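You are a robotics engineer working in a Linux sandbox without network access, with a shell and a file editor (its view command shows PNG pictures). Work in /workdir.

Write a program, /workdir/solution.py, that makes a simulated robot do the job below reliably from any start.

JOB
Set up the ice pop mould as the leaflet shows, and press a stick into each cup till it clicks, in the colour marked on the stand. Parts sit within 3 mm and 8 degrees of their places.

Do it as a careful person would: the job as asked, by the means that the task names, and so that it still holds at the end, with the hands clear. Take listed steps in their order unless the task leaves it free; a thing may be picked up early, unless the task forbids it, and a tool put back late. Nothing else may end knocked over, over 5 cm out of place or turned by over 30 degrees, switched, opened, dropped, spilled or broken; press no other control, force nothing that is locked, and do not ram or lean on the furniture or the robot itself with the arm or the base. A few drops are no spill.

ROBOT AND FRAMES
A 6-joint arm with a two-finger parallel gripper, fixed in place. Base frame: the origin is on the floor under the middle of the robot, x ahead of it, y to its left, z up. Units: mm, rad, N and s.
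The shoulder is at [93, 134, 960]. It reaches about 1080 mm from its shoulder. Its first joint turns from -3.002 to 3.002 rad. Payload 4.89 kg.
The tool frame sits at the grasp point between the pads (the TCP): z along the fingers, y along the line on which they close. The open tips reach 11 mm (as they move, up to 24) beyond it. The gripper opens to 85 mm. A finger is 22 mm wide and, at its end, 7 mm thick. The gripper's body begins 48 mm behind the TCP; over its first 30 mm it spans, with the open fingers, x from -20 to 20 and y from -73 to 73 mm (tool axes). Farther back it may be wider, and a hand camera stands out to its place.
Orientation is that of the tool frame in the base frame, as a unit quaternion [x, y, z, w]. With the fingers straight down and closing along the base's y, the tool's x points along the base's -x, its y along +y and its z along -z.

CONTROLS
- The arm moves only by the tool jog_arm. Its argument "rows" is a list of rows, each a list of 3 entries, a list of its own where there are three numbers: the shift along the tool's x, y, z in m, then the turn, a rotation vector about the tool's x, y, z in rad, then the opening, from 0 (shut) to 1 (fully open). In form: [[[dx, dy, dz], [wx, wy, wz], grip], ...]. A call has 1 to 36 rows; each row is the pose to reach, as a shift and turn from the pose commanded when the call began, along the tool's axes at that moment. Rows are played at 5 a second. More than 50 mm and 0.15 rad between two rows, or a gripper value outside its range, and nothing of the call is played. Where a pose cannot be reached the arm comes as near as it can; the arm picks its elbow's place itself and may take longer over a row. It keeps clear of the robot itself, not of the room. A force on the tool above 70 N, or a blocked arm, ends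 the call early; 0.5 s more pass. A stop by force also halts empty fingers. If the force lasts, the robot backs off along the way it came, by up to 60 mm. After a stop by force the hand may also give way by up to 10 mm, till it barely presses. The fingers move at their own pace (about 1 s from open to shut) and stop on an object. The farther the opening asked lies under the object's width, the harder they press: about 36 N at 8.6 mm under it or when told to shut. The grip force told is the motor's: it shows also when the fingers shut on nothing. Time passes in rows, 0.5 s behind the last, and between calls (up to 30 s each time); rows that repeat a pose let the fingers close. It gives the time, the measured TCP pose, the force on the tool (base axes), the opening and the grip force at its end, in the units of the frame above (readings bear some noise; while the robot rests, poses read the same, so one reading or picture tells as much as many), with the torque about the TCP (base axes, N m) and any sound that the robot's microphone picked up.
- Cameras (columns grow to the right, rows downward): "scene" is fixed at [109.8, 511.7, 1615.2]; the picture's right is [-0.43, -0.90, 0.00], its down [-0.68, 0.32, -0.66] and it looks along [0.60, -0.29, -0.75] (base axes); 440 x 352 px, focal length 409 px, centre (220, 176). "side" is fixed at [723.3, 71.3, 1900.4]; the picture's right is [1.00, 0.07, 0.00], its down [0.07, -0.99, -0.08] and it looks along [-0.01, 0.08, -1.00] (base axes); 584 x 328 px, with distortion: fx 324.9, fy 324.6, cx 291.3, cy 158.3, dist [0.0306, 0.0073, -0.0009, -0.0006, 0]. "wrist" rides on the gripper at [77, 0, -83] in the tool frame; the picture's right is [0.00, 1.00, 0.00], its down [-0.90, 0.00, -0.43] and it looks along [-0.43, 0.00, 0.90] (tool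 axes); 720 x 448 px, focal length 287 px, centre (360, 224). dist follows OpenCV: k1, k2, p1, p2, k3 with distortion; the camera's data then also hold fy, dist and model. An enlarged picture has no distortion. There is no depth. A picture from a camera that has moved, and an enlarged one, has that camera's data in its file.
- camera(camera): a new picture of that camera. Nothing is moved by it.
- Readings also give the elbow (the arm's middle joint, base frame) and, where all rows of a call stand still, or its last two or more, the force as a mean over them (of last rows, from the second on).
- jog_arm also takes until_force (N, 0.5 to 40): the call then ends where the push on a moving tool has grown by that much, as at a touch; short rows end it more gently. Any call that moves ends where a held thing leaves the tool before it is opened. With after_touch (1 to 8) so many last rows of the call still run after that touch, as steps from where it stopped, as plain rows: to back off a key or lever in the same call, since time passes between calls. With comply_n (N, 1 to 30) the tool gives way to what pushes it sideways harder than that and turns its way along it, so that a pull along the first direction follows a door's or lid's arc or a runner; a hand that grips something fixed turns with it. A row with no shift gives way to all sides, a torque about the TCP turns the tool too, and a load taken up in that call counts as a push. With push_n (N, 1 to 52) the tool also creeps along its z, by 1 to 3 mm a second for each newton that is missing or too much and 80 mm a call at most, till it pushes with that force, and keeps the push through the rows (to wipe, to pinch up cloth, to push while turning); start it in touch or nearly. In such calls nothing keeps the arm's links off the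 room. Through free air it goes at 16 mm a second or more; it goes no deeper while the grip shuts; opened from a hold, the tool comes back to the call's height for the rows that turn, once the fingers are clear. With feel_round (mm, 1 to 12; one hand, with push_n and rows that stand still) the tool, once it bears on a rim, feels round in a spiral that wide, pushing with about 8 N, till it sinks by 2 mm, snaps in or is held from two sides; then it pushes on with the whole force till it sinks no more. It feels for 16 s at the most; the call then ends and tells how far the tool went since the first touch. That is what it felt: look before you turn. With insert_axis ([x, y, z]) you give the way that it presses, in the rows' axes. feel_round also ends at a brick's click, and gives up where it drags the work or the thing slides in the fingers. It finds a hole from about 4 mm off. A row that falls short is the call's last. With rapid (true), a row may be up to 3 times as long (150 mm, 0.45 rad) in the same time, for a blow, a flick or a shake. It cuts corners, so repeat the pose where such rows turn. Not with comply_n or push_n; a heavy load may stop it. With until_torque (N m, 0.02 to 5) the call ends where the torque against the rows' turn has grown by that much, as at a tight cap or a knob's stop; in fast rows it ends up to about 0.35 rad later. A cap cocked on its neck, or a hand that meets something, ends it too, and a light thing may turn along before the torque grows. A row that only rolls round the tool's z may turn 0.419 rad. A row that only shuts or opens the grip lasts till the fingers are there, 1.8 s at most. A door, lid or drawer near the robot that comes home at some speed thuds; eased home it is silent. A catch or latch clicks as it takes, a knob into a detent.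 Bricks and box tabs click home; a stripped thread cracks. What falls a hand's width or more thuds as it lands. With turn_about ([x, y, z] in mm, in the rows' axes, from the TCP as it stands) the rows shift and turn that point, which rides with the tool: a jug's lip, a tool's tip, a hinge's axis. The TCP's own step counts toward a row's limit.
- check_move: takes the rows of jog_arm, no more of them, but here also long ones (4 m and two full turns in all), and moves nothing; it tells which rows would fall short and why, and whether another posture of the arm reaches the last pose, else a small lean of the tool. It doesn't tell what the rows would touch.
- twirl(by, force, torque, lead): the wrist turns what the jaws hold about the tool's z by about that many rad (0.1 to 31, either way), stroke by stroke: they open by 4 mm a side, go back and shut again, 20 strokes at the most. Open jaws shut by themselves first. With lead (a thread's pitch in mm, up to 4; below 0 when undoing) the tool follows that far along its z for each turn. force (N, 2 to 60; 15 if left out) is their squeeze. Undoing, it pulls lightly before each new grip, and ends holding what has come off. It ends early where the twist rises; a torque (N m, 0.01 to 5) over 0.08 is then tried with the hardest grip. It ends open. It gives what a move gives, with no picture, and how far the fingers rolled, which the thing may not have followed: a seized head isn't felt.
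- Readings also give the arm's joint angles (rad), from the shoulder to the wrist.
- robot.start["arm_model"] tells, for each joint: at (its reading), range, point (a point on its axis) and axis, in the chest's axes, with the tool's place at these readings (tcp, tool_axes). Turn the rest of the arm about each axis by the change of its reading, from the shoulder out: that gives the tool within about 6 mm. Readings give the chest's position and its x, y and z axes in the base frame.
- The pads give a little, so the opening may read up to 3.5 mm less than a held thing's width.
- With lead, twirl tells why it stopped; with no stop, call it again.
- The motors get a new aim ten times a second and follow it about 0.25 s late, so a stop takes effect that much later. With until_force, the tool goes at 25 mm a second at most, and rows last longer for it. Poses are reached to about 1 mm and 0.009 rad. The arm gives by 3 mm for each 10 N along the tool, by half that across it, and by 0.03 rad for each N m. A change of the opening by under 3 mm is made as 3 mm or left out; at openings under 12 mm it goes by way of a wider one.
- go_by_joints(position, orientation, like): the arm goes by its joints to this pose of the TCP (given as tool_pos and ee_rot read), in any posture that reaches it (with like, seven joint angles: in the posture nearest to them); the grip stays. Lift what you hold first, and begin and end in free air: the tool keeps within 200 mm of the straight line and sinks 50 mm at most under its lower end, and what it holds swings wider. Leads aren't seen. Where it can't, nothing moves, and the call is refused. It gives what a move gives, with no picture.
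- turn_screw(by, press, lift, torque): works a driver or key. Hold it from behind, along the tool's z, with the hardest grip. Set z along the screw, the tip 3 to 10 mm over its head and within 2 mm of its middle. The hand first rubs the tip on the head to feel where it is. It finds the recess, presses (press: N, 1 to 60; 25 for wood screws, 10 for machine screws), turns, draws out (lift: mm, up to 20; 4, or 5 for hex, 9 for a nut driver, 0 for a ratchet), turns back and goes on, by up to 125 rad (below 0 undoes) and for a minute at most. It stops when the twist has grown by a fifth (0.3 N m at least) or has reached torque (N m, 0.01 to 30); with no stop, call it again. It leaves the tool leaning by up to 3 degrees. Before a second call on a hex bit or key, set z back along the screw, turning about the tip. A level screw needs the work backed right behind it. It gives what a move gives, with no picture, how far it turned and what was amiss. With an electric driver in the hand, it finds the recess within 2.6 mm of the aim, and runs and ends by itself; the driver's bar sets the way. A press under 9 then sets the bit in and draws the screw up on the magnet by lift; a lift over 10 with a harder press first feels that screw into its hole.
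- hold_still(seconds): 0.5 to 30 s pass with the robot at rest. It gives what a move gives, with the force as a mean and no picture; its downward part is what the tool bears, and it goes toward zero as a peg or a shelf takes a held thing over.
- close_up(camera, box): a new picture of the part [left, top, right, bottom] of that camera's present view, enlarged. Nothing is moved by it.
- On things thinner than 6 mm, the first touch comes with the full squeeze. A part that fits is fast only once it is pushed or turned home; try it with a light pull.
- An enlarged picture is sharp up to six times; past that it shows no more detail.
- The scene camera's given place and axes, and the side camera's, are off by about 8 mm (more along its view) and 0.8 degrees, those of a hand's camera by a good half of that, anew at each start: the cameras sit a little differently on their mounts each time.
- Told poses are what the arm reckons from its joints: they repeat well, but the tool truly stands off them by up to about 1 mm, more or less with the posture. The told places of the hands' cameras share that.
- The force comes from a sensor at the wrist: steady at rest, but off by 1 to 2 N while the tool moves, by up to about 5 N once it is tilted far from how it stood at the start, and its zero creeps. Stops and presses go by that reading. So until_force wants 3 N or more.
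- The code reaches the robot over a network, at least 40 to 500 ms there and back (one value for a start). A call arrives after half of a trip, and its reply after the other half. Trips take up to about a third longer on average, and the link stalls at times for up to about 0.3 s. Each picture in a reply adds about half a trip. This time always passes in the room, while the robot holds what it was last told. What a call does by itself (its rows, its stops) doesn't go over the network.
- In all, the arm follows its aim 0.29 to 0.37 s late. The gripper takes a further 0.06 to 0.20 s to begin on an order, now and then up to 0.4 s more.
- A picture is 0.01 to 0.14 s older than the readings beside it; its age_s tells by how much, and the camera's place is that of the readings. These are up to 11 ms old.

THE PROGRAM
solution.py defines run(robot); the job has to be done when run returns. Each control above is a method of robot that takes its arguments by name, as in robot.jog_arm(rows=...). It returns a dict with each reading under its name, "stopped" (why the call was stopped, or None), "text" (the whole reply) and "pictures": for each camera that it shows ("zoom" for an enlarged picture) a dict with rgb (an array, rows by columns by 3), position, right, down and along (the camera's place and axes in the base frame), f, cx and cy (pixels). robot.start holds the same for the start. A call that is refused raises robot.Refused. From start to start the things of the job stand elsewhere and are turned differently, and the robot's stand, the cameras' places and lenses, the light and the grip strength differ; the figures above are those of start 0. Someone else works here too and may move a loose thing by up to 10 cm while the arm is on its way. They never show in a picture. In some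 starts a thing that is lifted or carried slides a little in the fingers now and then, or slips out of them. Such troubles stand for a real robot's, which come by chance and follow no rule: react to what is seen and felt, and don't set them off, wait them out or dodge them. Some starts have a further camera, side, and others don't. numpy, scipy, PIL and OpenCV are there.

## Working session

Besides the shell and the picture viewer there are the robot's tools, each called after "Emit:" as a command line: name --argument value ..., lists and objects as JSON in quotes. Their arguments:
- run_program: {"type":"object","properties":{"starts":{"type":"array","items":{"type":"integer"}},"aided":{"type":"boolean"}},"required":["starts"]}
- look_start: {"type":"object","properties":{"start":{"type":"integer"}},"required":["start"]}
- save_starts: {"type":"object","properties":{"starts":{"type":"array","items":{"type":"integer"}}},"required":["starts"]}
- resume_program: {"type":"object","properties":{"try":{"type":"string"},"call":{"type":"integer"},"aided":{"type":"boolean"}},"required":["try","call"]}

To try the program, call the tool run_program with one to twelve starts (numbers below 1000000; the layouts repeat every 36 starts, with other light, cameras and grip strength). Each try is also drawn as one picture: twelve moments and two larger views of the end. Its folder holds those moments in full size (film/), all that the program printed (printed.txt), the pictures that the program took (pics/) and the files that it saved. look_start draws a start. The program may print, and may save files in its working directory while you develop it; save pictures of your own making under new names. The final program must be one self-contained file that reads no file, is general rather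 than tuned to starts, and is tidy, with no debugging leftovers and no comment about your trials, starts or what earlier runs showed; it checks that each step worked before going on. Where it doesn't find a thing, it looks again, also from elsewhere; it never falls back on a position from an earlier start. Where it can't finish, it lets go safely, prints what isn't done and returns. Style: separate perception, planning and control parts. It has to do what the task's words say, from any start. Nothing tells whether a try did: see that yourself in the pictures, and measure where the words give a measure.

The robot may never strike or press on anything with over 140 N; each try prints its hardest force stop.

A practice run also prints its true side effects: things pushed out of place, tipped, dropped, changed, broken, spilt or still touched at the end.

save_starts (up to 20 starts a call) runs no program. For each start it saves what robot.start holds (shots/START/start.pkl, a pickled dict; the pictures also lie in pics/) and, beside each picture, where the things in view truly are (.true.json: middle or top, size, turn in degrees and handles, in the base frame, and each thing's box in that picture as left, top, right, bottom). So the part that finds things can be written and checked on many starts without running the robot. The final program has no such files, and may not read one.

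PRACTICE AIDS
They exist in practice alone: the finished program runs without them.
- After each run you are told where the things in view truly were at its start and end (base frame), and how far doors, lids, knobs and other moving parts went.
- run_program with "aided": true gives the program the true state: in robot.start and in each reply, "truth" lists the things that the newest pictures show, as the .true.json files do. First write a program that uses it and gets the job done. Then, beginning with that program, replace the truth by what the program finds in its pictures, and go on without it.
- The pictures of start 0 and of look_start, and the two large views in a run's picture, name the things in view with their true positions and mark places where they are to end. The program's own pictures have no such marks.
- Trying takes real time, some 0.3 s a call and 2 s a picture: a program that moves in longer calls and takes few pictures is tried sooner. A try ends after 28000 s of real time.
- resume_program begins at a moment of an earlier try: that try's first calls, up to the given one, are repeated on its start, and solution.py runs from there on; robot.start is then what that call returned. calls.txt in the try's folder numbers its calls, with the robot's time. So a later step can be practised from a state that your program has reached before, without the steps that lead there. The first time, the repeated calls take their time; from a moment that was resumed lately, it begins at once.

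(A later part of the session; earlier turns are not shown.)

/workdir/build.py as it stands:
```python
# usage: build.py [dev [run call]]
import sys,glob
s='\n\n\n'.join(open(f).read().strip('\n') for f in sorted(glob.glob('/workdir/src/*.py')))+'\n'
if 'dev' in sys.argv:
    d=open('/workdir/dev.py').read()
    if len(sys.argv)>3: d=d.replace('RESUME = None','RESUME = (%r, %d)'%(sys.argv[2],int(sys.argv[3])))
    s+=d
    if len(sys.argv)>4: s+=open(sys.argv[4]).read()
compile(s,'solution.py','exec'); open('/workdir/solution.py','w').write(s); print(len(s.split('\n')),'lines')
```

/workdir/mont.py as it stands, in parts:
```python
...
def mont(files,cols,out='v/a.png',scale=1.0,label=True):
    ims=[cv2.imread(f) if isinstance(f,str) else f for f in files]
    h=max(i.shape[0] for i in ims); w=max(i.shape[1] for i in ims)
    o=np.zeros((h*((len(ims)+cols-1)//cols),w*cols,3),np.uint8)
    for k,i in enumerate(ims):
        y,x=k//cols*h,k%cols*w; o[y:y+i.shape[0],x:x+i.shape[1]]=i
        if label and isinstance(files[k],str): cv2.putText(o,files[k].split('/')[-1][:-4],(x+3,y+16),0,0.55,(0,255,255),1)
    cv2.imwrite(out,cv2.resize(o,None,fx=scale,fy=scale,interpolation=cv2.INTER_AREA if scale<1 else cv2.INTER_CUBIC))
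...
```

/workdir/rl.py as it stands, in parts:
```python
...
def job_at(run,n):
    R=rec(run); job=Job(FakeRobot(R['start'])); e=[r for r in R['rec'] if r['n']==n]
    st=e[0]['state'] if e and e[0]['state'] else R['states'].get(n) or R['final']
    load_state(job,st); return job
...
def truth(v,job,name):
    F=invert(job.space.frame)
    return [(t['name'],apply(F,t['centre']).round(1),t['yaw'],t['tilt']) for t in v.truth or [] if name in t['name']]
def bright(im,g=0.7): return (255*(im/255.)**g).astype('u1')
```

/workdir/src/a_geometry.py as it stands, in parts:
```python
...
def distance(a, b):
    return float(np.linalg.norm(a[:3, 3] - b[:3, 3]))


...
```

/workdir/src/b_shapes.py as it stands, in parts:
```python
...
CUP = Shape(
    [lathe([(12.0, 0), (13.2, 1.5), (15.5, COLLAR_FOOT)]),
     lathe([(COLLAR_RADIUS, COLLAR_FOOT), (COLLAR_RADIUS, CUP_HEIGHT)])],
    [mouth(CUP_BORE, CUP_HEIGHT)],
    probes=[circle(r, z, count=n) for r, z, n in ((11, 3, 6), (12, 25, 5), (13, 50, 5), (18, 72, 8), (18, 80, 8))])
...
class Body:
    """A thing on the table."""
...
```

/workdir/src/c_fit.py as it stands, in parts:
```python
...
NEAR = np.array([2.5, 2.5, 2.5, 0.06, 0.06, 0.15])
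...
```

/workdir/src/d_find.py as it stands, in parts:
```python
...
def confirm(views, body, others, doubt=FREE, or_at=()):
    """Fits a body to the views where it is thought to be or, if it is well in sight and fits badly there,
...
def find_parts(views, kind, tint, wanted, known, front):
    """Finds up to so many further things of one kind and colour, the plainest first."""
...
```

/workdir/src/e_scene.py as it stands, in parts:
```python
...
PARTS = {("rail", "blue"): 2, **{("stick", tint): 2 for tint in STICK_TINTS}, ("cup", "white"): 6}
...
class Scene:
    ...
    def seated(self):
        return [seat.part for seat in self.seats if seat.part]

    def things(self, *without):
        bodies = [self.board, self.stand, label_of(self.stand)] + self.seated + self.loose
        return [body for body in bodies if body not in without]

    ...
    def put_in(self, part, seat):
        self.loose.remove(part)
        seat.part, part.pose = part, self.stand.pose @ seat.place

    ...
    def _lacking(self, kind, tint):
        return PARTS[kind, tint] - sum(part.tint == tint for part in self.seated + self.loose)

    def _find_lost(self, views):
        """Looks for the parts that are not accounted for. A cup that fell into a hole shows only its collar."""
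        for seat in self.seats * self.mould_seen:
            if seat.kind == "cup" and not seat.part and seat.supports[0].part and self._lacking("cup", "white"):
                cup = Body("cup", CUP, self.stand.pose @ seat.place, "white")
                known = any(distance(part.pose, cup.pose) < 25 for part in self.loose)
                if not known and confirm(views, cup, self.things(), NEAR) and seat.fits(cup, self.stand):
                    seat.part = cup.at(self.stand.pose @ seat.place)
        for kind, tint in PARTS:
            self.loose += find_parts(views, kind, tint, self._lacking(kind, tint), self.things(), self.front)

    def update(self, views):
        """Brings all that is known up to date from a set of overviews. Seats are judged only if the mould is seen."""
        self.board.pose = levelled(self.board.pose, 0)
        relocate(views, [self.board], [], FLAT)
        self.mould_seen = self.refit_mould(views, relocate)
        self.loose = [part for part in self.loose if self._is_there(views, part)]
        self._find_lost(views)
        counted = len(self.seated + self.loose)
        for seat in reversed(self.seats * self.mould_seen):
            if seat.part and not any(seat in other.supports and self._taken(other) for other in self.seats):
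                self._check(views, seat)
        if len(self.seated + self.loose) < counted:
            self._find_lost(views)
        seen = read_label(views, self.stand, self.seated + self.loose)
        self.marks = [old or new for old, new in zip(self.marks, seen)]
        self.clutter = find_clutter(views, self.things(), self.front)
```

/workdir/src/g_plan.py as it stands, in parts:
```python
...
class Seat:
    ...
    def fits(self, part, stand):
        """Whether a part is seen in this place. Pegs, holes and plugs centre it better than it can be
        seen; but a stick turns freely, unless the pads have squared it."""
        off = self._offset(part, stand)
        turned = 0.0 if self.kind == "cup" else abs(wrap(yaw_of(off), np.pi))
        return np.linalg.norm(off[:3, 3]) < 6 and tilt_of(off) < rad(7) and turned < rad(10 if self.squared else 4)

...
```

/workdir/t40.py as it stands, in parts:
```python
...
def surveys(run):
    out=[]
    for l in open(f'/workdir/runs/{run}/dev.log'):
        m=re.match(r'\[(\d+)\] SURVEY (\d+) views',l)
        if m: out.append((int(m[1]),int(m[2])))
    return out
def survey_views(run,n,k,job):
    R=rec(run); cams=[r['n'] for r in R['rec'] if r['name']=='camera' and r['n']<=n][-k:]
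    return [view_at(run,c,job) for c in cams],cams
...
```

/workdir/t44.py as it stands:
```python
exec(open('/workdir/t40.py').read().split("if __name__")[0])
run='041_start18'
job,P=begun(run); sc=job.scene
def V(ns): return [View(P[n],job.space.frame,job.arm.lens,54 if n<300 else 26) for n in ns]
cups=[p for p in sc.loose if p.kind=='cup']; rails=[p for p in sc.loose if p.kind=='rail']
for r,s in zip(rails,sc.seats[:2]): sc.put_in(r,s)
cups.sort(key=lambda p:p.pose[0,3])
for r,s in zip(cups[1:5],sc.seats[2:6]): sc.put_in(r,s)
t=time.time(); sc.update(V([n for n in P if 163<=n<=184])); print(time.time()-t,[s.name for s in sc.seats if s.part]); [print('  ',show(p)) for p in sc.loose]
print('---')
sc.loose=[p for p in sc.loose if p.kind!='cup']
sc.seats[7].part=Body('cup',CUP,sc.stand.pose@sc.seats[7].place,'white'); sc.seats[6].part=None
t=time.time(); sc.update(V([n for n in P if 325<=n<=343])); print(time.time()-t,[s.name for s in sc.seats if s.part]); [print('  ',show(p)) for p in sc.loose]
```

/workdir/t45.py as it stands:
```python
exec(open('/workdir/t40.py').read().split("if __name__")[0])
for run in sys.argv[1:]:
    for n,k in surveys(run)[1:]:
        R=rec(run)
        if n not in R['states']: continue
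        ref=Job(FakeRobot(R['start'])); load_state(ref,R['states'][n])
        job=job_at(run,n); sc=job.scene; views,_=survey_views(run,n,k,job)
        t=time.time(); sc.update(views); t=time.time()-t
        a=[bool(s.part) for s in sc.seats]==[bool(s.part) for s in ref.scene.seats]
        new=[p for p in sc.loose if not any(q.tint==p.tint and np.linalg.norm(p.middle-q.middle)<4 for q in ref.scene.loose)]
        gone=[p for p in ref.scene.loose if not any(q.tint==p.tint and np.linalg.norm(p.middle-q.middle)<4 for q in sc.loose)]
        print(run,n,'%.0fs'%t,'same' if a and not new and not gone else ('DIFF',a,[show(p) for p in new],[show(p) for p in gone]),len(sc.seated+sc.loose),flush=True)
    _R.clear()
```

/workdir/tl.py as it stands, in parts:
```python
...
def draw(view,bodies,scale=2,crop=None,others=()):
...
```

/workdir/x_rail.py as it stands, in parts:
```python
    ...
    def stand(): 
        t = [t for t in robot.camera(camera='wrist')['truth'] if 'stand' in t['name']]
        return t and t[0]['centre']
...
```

```bash
cd /workdir && grep -E "SURVEY|SETBACK|ADVANCE|DROP|NO MOVE|\]       cup" runs/043_start31/dev.log | cut -c1-170 | sed -n 8,50p; grep -h -B9 "DROP front left cup" runs/043_start24/dev.log | cut -c1-190| grep -E "ADV|DROP"; grep -h -B9 "DROP back right stick" runs/043_start29/dev.log | cut -c1-190 | grep -E "ADV|DROP"; sed -n '/def carrying_route/,/^def joined/p' src/f_space.py
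```

```text
[25] ADVANCE back rail t 63.9 cpu 62 | rail blue [-225.2  101.8   26.2] yaw -0.1 tilt 0.1 head 113 -> ToSeat  cost 0.4+0.6 w 44/58 slant 0 lean 0/0
[41] ADVANCE front rail t 128.7 cpu 68 | rail blue [225.2 101.6  26.1] yaw -0.0 tilt 0.3 head -90 -> ToSeat  cost 4.4+3.5 w 44/58 slant 13 lean 13/10
[57] ADVANCE back right cup t 167.6 cpu 75 | cup white [-145.6  173.6    0.5] yaw 16.2 tilt 0.2 head 175 -> ToSeat  cost 0.4+2.1 w 39/54 slant 0 lean 0/0
[66] DROP back right cup row 6 [-45.1 130.  132.9]
[66] SETBACK DROPPED
[87] SURVEY 10 views; marks ['red', 'yellow', 'green'] seated 2 loose 12 board [ 0.  -0.2] yaw -0.0
[87]       cup white [-376.7   66.9    0.8] yaw -62.6 tilt 0.2 head -53
[87]       cup white [-404.4  -59.1    1.9] yaw -100.5 tilt 0.1 head -39
[87]       cup white [-358.1 -120.5    2.3] yaw 41.5 tilt 0.3 head 107
[87]       cup white [-296.4 -135.3    1.8] yaw 69.0 tilt 0.0 head -42
[87]       cup white [-181.3 -131.5    1.9] yaw 54.8 tilt 0.2 head 137
[87]       cup white [-40.5 113.2  22.3] yaw -39.2 tilt 79.2 head -85
[87] ADVANCE back right cup t 251.6 cpu 109 | cup white [-181.3 -131.5    1.9] yaw 54.8 tilt 0.2 head 137 -> ToSeat  cost 0.4+2.2 w 39/54 slant 0 lean 0/0
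[103] ADVANCE back middle cup t 318.1 cpu 116 | cup white [-296.4 -135.3    1.8] yaw 69.0 tilt 0.0 head -42 -> ToSeat  cost 0.4+2.2 w 39/54 slant 0 lean 0/0
[119] ADVANCE back left cup t 359.7 cpu 123 | cup white [-376.7   66.9    0.8] yaw -62.6 tilt 0.2 head -53 -> ToSeat  cost 0.4+2.1 w 39/54 slant 0 lean 0/0
[135] ADVANCE front right cup t 403.2 cpu 131 | cup white [-404.4  -59.1    1.9] yaw -100.5 tilt 0.1 head -39 -> ToSeat  cost 0.4+2.2 w 39/54 slant 0 lean 0/0
[151] ADVANCE front middle cup t 445.2 cpu 137 | cup white [-358.1 -120.5    2.3] yaw 41.5 tilt 0.3 head 107 -> ToSeat  cost 0.4+2.1 w 39/54 slant 0 lean 0/0
[167] ADVANCE front left cup t 485.3 cpu 144 | cup white [-40.5 113.2  22.3] yaw -39.2 tilt 79.2 head -85 -> ToParking  cost 1.8+1.7 w 29/44 slant 110 lean 31/25
[176] DROP front left cup row 6 [-144.1  211.3   54.4]
[176] SETBACK DROPPED
[198] SURVEY 10 views; marks ['red', 'yellow', 'green'] seated 7 loose 7 board [0.1 0.2] yaw -0.1
[198]       cup white [-115.1  185.6   12.2] yaw 42.9 tilt 77.6 head -49
[198] ADVANCE front left cup t 579.0 cpu 180 | cup white [-115.1  185.6   12.2] yaw 42.9 tilt 77.6 head -49 -> ToSeat  cost 3.0+5.3 w 39/54 slant 60 lean 22/60
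[236] SURVEY 10 views; marks ['red', 'yellow', 'green'] seated 7 loose 7 board [0.1 0.3] yaw -0.1
[236]       cup white [51.7 32.4 28.3] yaw -0.2 tilt 4.3 head 2
[236] NO MOVE
[257] SURVEY 10 views; marks ['red', 'yellow', 'green'] seated 7 loose 7 board [0.2 0. ] yaw -0.1
[257]       cup white [51.6 32.5 28.1] yaw -0.2 tilt 4.3 head 0
[257] NO MOVE
[279] SURVEY 10 views; marks ['red', 'yellow', 'green'] seated 7 loose 7 board [ 0.1 -0. ] yaw -0.0
[279]       cup white [51.1 32.2 28.2] yaw -0.2 tilt 4.7 head 2
[279] NO MOVE
[279] ADVANCE back left stick t 874.9 cpu 605 | stick red [235.4  -9.3  71.8] yaw 83.2 tilt 1.4 head 69 -> ToSeat  cost 0.5+0.8 w 12/26 slant 8 lean 6/8
[295] ADVANCE back middle stick t 942.9 cpu 629 | stick yellow [   1.4 -106.    21.6] yaw -170.8 tilt 106.8 head 2 -> ToSeat loosely  cost 5.4+3.1 w 17/40 slant 75 lean 3
[311] ADVANCE back middle stick t 1006.1 cpu 644 | stick yellow [  1.1  33.1 108. ] yaw 90.7 tilt 0.7 head -116 -> ToSeat in place  cost 0.3+0.8 w 12/26 slant 0 lean 1/0
[323] ADVANCE front left stick t 1045.0 cpu 660 | stick red [ 237.4 -133.2   20.6] yaw -89.1 tilt 107.2 head 83 -> ToParking  cost 0.2+2.3 w 13/40 slant 98 lean 10/9
[339] ADVANCE front left stick t 1097.7 cpu 684 | stick red [-79.3 186.1  19.1] yaw -40.2 tilt 107.1 head 150 -> ToSeat loosely  cost 3.2+2.6 w 13/40 slant 68 lean 40/67
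[355] ADVANCE front left stick t 1160.3 cpu 699 | stick red [-56.  -30.2 105.5] yaw 72.8 tilt 1.8 head -76 -> ToSeat in place  cost 0.3+0.7 w 12/26 slant 0 lean 2/0
[366] ADVANCE front middle stick t 1194.5 cpu 715 | stick yellow [ 115.8 -107.3   21. ] yaw 10.5 tilt 107.3 head 7 -> ToParking  cost 2.6+2.3 w 17/32 slant 112 lean 15/6
[375] DROP front middle stick row 13 [  0.4 125.7 127.6]
[375] SETBACK DROPPED
[398] SURVEY 10 views; marks ['red', 'yellow', 'green'] seated 10 loose 4 board [-0.1  0.3] yaw -0.1
[398]       cup white [56.8 31.3 24. ] yaw -0.2 tilt 0.2 head 149
[139] ADVANCE front left cup t 366.8 cpu 90 | cup white [ 25.9 115.4   9.5] yaw 124.6 tilt 0.1 head 121 -> ToSeat  cost 0.6+2.6 w 39/54 slant 10 lean 10/10
[148] DROP front left cup row 11 [-55.5 -32.2 108.9]
[324] ADVANCE back right stick t 920.8 cpu 301 | stick green [316.  -84.3  19.6] yaw -9.7 tilt 107.1 head 173 -> ToParking stem cost 3.2+2.4 w 8/24 slant 105 lean 29/2
[333] DROP back right stick row 3 [293.6 -55.7 112.2]
    def carrying_route(self, start, goal, opening, bodies, load, front):
        """Of the direct route and those by way of the middle of the table, the one that best keeps
        a held part low and away from the table's edge, or None."""
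        paths = [self.route(start, goal, opening, bodies, load)]
        xs = () if alike(start, goal, 60, 0.5) else (start[0, 3], (start[0, 3] + goal[0, 3]) / 2)
        heights = np.arange(min(start[2, 3], goal[2, 3], 200), 260, 15)
        for x, y, like in itertools.product(xs, (40, 130), (start, goal)):
            vias = np.array([pose((x, y, z), like[:3, :3]) for z in heights])
            vias = vias[self.allowed(self.joints(vias))]
            for via in vias[self.gaps(self.joints(vias), opening, bodies, load).min(1) > ROOM + 3][:1]:
                paths.append(joined([self.route(a, b, opening, bodies, load, [start, goal])
                                     for a, b in ((start, via), (via, goal))]))
        return min((path for path in paths if path is not None), default=None,
                   key=lambda path: fall_risk(path, load, front))


def joined(legs):
```

```bash
cd /workdir && awk '/^\[198\] ADVANCE/,/^\[236\] NO MOVE/' runs/043_start31/dev.log | cut -c1-200; grep -E "SURVEY|SETBACK|ADVANCE|DROP|NO MOVE|\]       cup" runs/043_start31/dev.log | cut -c1-170 | sed -n 51,70p; cat > t47.py <<'EOF'
exec(open('/workdir/t40.py').read().split("if __name__")[0])
run='043_start31'; ims=[]
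for n in (198,236,398):
    k=dict(surveys(run))[n]; job=job_at(run,n); views,cams=survey_views(run,n,k,job); sc=job.scene
    print(n,[t for t in truth(views[0],job,'cup')+truth(views[0],job,'rail')])
    for v in (views[0],views[1],views[3]): ims.append(bright(draw(v,[],3,(np.array([20,10,80]),70))))
mont(ims,3)
EOF
OMP_NUM_THREADS=1 python3 t47.py | sed 's/array//g; s/mould cup/c/g'
```

```text
[198] ADVANCE front left cup t 579.0 cpu 180 | cup white [-115.1  185.6   12.2] yaw 42.9 tilt 77.6 head -49 -> ToSeat  cost 3.0+5.3 w 39/54 slant 60 lean 22/60
[199]     jog 3 {} t 606.3 [-209.6  -89.4  360.6] F [ 0.3  0.6 -0.9] op 53.9 ff 0.1 
[201]    confirm True cup white [-114.6  185.8   13.6] yaw 43.1 tilt 77.8 head -49 moved [0.7 1.3 0.4 0.1 0.2 0. ] edges 0.88/178 share 0.99/1.00
[203]     jog 6 {'until_force': 5.0} t 616.7 [-59.2 129.3  45.1] F [ 1.   1.4 -0.6] op 53.9 ff 0.2 
[204]     jog 3 {} t 618.8 [-59.1 129.2  45.2] F [ 1.   1.4 -0.5] op 37.6 ff 17.7 
[205]     jog 7 {'until_force': 10.0} t 621.7 [-59.1 129.3  85.2] F [ 1.1  0.5 -1.3] op 37.6 ff 16.8 
[206]    confirm True cup white [-114.8  185.4   52.2] yaw 44.1 tilt 75.7 head -48 moved [-0.3 -1.   0.5 -1.6  0.8 -0. ] edges 0.91/117 share 0.81/1.00
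[208]    confirm True cup white [-56.3 -32.1 114.9] yaw 89.7 tilt 2.0 head -35 moved [ 0.1  0.2 -0.2  1.4 -1.  -0. ] edges 0.92/116 share 0.78/0.97
[208]    mould True [-0.6  0.7  9.2] yaw -0.08
[208]    follow [-0.1  0.5  9.5]
[208]    hover:  tool [-69.9 -25.1 117.6] part [-56.2 -31.4  32.5] lean 60 grip [66.4 -0.3 55.5] slant 60.1 off [ 2.4  1.1 -2.2  0.  -1.9 -0.4]
[210]     jog 19 {'until_force': 5.0} t 634.9 [-69.3 -24.6 116.3] F [ 1.2  1.3 -2.3] op 37.6 ff 17.1 
[211]     jog 3 {} t 637.0 [-69.3 -24.6 115.4] F [ 0.9  1.1 -2.1] op 46.9 ff 0.0 
[212]     jog 8 {'until_force': 10.0} t 640.3 [-110.2   -8.1  140.6] F [ 1.4  1.1 -1.7] op 46.9 ff 0.0 
[213]    confirm True cup white [-56.2 -32.   23.5] yaw 89.9 tilt 1.7 head 125 moved [-0.6  0.  -7.5 -0.9  1.4  0. ] edges 0.78/86 share 0.62/0.50
[213]   SEATED front left cup
[213]    mould True [0.3 1.2 9.1] yaw 0.27
[213]    follow [0.1 0.8 9.3]
[236]    mould True [ 0.3  0.3 10.1] yaw -0.19
[236]    confirm False cup white [-55.6  32.5  24.1] yaw -0.2 tilt 0.0 head -35 moved [0. 0. 0. 0. 0. 0.] edges 0.48/690 share 0.67/3.25
[236]    confirm False cup white [ 0.4 32.3 24.1] yaw -0.2 tilt 0.0 head -35 moved [0. 0. 0. 0. 0. 0.] edges 0.43/828 share 0.80/3.78
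[236] SURVEY 10 views; marks ['red', 'yellow', 'green'] seated 7 loose 7 board [0.1 0.3] yaw -0.1
[236]       stick red [235.5  -9.1  71.7] yaw 81.1 tilt 1.3 head 67
[236]       stick red [ 237.4 -133.    20.7] yaw -85.2 tilt 106.8 head 83
[236]       stick yellow [   1.5 -105.7   21.4] yaw -178.5 tilt 107.1 head 2
[236]       stick yellow [ 115.8 -107.1   21.3] yaw 8.6 tilt 107.3 head 7
[236]       stick green [309.3 -10.2  71.9] yaw 2.4 tilt 1.4 head -63
[236]       stick green [ 87.9 190.2  20.2] yaw 152.4 tilt 107.4 head 149
[236]       cup white [51.7 32.4 28.3] yaw -0.2 tilt 4.3 head 2
[236] NO MOVE
[398] ADVANCE front middle stick t 1294.8 cpu 759 | cup white [56.8 31.3 24. ] yaw -0.2 tilt 0.2 head 149 -> ToParking  cost 2.2+1.3 w 39/54 slant 0 lean 0/0
[414] ADVANCE front middle stick t 1361.8 cpu 769 | stick yellow [30.1 92.3 28.5] yaw 76.8 tilt 103.9 head -30 -> ToParking stem cost 2.6+1.8 w 10/24 slant 105 lean 15/2
[430] ADVANCE front middle stick t 1406.1 cpu 773 | stick yellow [-278.7  225.2   19.2] yaw -29.2 tilt 106.8 head -30 -> ToSeat loosely  cost 3.2+2.3 w 12/40 slant 60 lea
[447] ADVANCE front middle stick t 1453.4 cpu 782 | stick yellow [  1.5 -31.8 104.6] yaw -108.2 tilt 0.5 head 7 -> ToSeat in place  cost 0.3+0.7 w 12/26 slant 0 lean 0/0
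[459] ADVANCE front right stick t 1479.6 cpu 785 | stick green [309.  -10.4  71.7] yaw 5.4 tilt 1.0 head -58 -> ToSeat  cost 0.8+0.8 w 12/26 slant 15 lean 15/15
[468] DROP front right stick row 11 [ 57.  -32.2 177.4]
[468] SETBACK DROPPED
[489] SURVEY 9 views; marks ['red', 'yellow', 'green'] seated 11 loose 3 board [-0.1 -0. ] yaw -0.1
[489]       cup white [-119.3  226.1    0.9] yaw 30.0 tilt 0.5 head -96
[489] ADVANCE front right stick t 1560.9 cpu 842 | stick green [ 88.  190.1  20.1] yaw 158.3 tilt 107.1 head 149 -> ToSeat loosely  cost 4.6+1.9 w 13/40 slant 52 lean 55/
[507] ADVANCE front right stick t 1631.5 cpu 847 | stick green [ 57.6 -31.3 112.5] yaw -105.7 tilt 0.5 head 90 -> ToSeat in place  cost 0.1+1.3 w 12/26 slant 0 lean 0/0
[543] SURVEY 10 views; marks ['red', 'yellow', 'green'] seated 12 loose 2 board [0.1 0.3] yaw -0.1
[543]       cup white [-119.   226.     0.8] yaw 30.0 tilt 0.2 head -142
198 [('c', ([  1.3, -30.3,  64.5]), 168.0, 0), ('c', ([-0. , 34.8, 73.5]), -27.0, 5), ('c', ([-88.2, 157.2,  21.5]), 5.0, 78), ('c', ([ 56.5, -30.4,  64.5]), -90.0, 0), ('c', ([-56.6,  36.3,  78.5]), 83.0, 5), ('c', ([55.9, 34. , 68.5]), 42.0, 5), ('blue rail', ([ 0.7, 35.5, 97.5]), -46.0, 5), ('blue rail', ([  0.6, -29.6,  88.5]), -45.0, 0)]
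236 [('c', ([  1.3, -30.3,  64.5]), 168.0, 0), ('c', ([-0. , 34.8, 73.5]), -27.0, 5), ('c', ([-55.3, -30.2,  64.5]), 76.0, 0), ('c', ([ 56.5, -30.4,  64.5]), -90.0, 0), ('c', ([-56.6,  36.3,  78.5]), 83.0, 5), ('c', ([55.9, 34. , 68.5]), 42.0, 5), ('blue rail', ([ 0.7, 35.5, 97.5]), -46.0, 5), ('blue rail', ([  0.6, -29.6,  88.5]), -45.0, 0)]
398 [('c', ([  2. , -31. ,  64.5]), 168.0, 0), ('c', ([ 1.4, 33.4, 64.5]), 52.0, 0), ('c', ([-53.8, -30.2,  64.5]), 7.0, 0), ('c', ([ 57.2, -31.1,  64.5]), -90.0, 0), ('c', ([-54.5,  32.7,  64.5]), 82.0, 0), ('c', ([57.3, 32.6, 64.5]), 43.0, 0), ('blue rail', ([ 1.4, 33.4, 88.5]), -45.0, 0), ('blue rail', ([  1.3, -30.3,  88.5]), -45.0, 0)]
```

```bash
cd /workdir && python3 - <<'EOF'
s=open('src/e_scene.py').read()
a=s.index('    def _find_lost'); b=s.index('    def update')
s=s[:a]+'''    def _look_into(self, views, seat):
        """Counts a cup that hangs in an empty seat's hole as seated. One that fell in there shows only its collar."""
        cup = Body("cup", CUP, self.stand.pose @ seat.place, "white")
        known = [part for part in self.loose if part.kind == "cup" and distance(part.pose, cup.pose) < 25]
        if known:
            cup = known[0]
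        elif self._lacking("cup", "white") and confirm(views, cup, self.things(), NEAR):
            self.loose.append(cup)
        if cup in self.loose and seat.fits(cup, self.stand):
            self.put_in(cup, seat)

    def _find_lost(self, views):
        """Looks for the parts that are not accounted for."""
        for seat in self.seats * self.mould_seen:
            if seat.kind == "cup" and not seat.part and seat.supports[0].part:
                self._look_into(views, seat)
        for kind, tint in PARTS:
            self.loose += find_parts(views, kind, tint, self._lacking(kind, tint), self.things(), self.front)

'''+s[b:]
open('src/e_scene.py','w').write(s)
EOF
sed -n '/def _taken/,$p' src/e_scene.py; sed -i 's/sc.seats\[2:6\]/[sc.seats[i] for i in (2,3,4,7)]/; /^print(.---.)/,$d' t44.py;  OMP_NUM_THREADS=1 timeout 300 python3 t44.py | cut -c1-200 | head -1; OMP_NUM_THREADS=1 timeout 400 python3 t45.py 043_start31 | cut -c1-200
```

```text
    def _taken(self, seat):
        return seat.part or any(seat.harbours(part, self.stand) for part in self.loose)

    def _check(self, views, seat):
        """Counts a seat as empty again if its part is gone or does not sit right."""
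        others, trial = self.things(seat.part), seat.part.at(seat.part.pose)
        if confirm(views, trial, others):
            if not seat.fits(trial, self.stand):
                self.loose.append(trial)
                seat.part = None
        elif is_missing(views, trial, others):
            seat.part = None

    def _is_there(self, views, part):
        others = self.things(part)
        return confirm(views, part, others) or confirm(views, part, others, FREE, nearby(views, part, others))

    def _lacking(self, kind, tint):
        return PARTS[kind, tint] - sum(part.tint == tint for part in self.seated + self.loose)

    def _look_into(self, views, seat):
        """Counts a cup that hangs in an empty seat's hole as seated. One that fell in there shows only its collar."""
        cup = Body("cup", CUP, self.stand.pose @ seat.place, "white")
        known = [part for part in self.loose if part.kind == "cup" and distance(part.pose, cup.pose) < 25]
        if known:
            cup = known[0]
        elif self._lacking("cup", "white") and confirm(views, cup, self.things(), NEAR):
            self.loose.append(cup)
        if cup in self.loose and seat.fits(cup, self.stand):
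            self.put_in(cup, seat)

    def _find_lost(self, views):
        """Looks for the parts that are not accounted for."""
        for seat in self.seats * self.mould_seen:
            if seat.kind == "cup" and not seat.part and seat.supports[0].part:
                self._look_into(views, seat)
        for kind, tint in PARTS:
            self.loose += find_parts(views, kind, tint, self._lacking(kind, tint), self.things(), self.front)

    def update(self, views):
        """Brings all that is known up to date from a set of overviews. Seats are judged only if the mould is seen."""
        self.board.pose = levelled(self.board.pose, 0)
        relocate(views, [self.board], [], FLAT)
        self.mould_seen = self.refit_mould(views, relocate)
        self.loose = [part for part in self.loose if self._is_there(views, part)]
        self._find_lost(views)
        counted = len(self.seated + self.loose)
        for seat in reversed(self.seats * self.mould_seen):
            if seat.part and not any(seat in other.supports and self._taken(other) for other in self.seats):
                self._check(views, seat)
        if len(self.seated + self.loose) < counted:
            self._find_lost(views)
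        seen = read_label(views, self.stand, self.seated + self.loose)
        self.marks = [old or new for old, new in zip(self.marks, seen)]
        self.clutter = find_clutter(views, self.things(), self.front)


17.089324474334717 ['back rail', 'front rail', 'back right cup', 'back middle cup', 'back left cup', 'front middle cup', 'front left cup']
043_start31 87 27s same 14
043_start31 198 26s same 14
043_start31 279 21s same 14
043_start31 398 34s ('DIFF', False, [], ['cup white [56.8 31.3 24. ] yaw -0 tilt 0.2 head 149']) 14
043_start31 489 45s same 14
```

```bash
cd /workdir && python3 build.py && python3 /tmp/unused.py; awk 'length>120' solution.py; grep -nE "open\(|pickle|truth|LOG" solution.py; python3 -c "import solution" && cp solution.py clean_v3.py && rm -rf src_bak7 && cp -r src src_bak7; head -30 solution.py
```

```text
2539 lines
never read: ['_', '__init__']
rail_holds {'part'}
rack_holds {'board'}
places {'grip'}
suits {'width', 'slant'}
undefined: {'setback'}
"""Sets up the ice pop mould: two rails, six cups and six sticks, in the leaflet's order.

The file has these parts: geometry, the shapes of the things, perception, planning and control.
Lengths are in mm, angles in rad. Poses are 4 x 4 matrices. Most of the work is done in the
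board's frame: x along the board, y away from the labelled side, z up from the table top.
"""
import contextlib
import dataclasses
import functools
import itertools

import cv2
import numpy as np
from scipy import ndimage
from scipy.spatial import ConvexHull
from scipy.spatial.transform import Rotation

# ======================================================================================
# Geometry
# ======================================================================================

X, Y, Z = np.eye(3)
rad = np.radians


def unit(v):
    v = np.asarray(v, float)
    return v / np.maximum(np.linalg.norm(v, axis=-1, keepdims=True), 1e-12)
```

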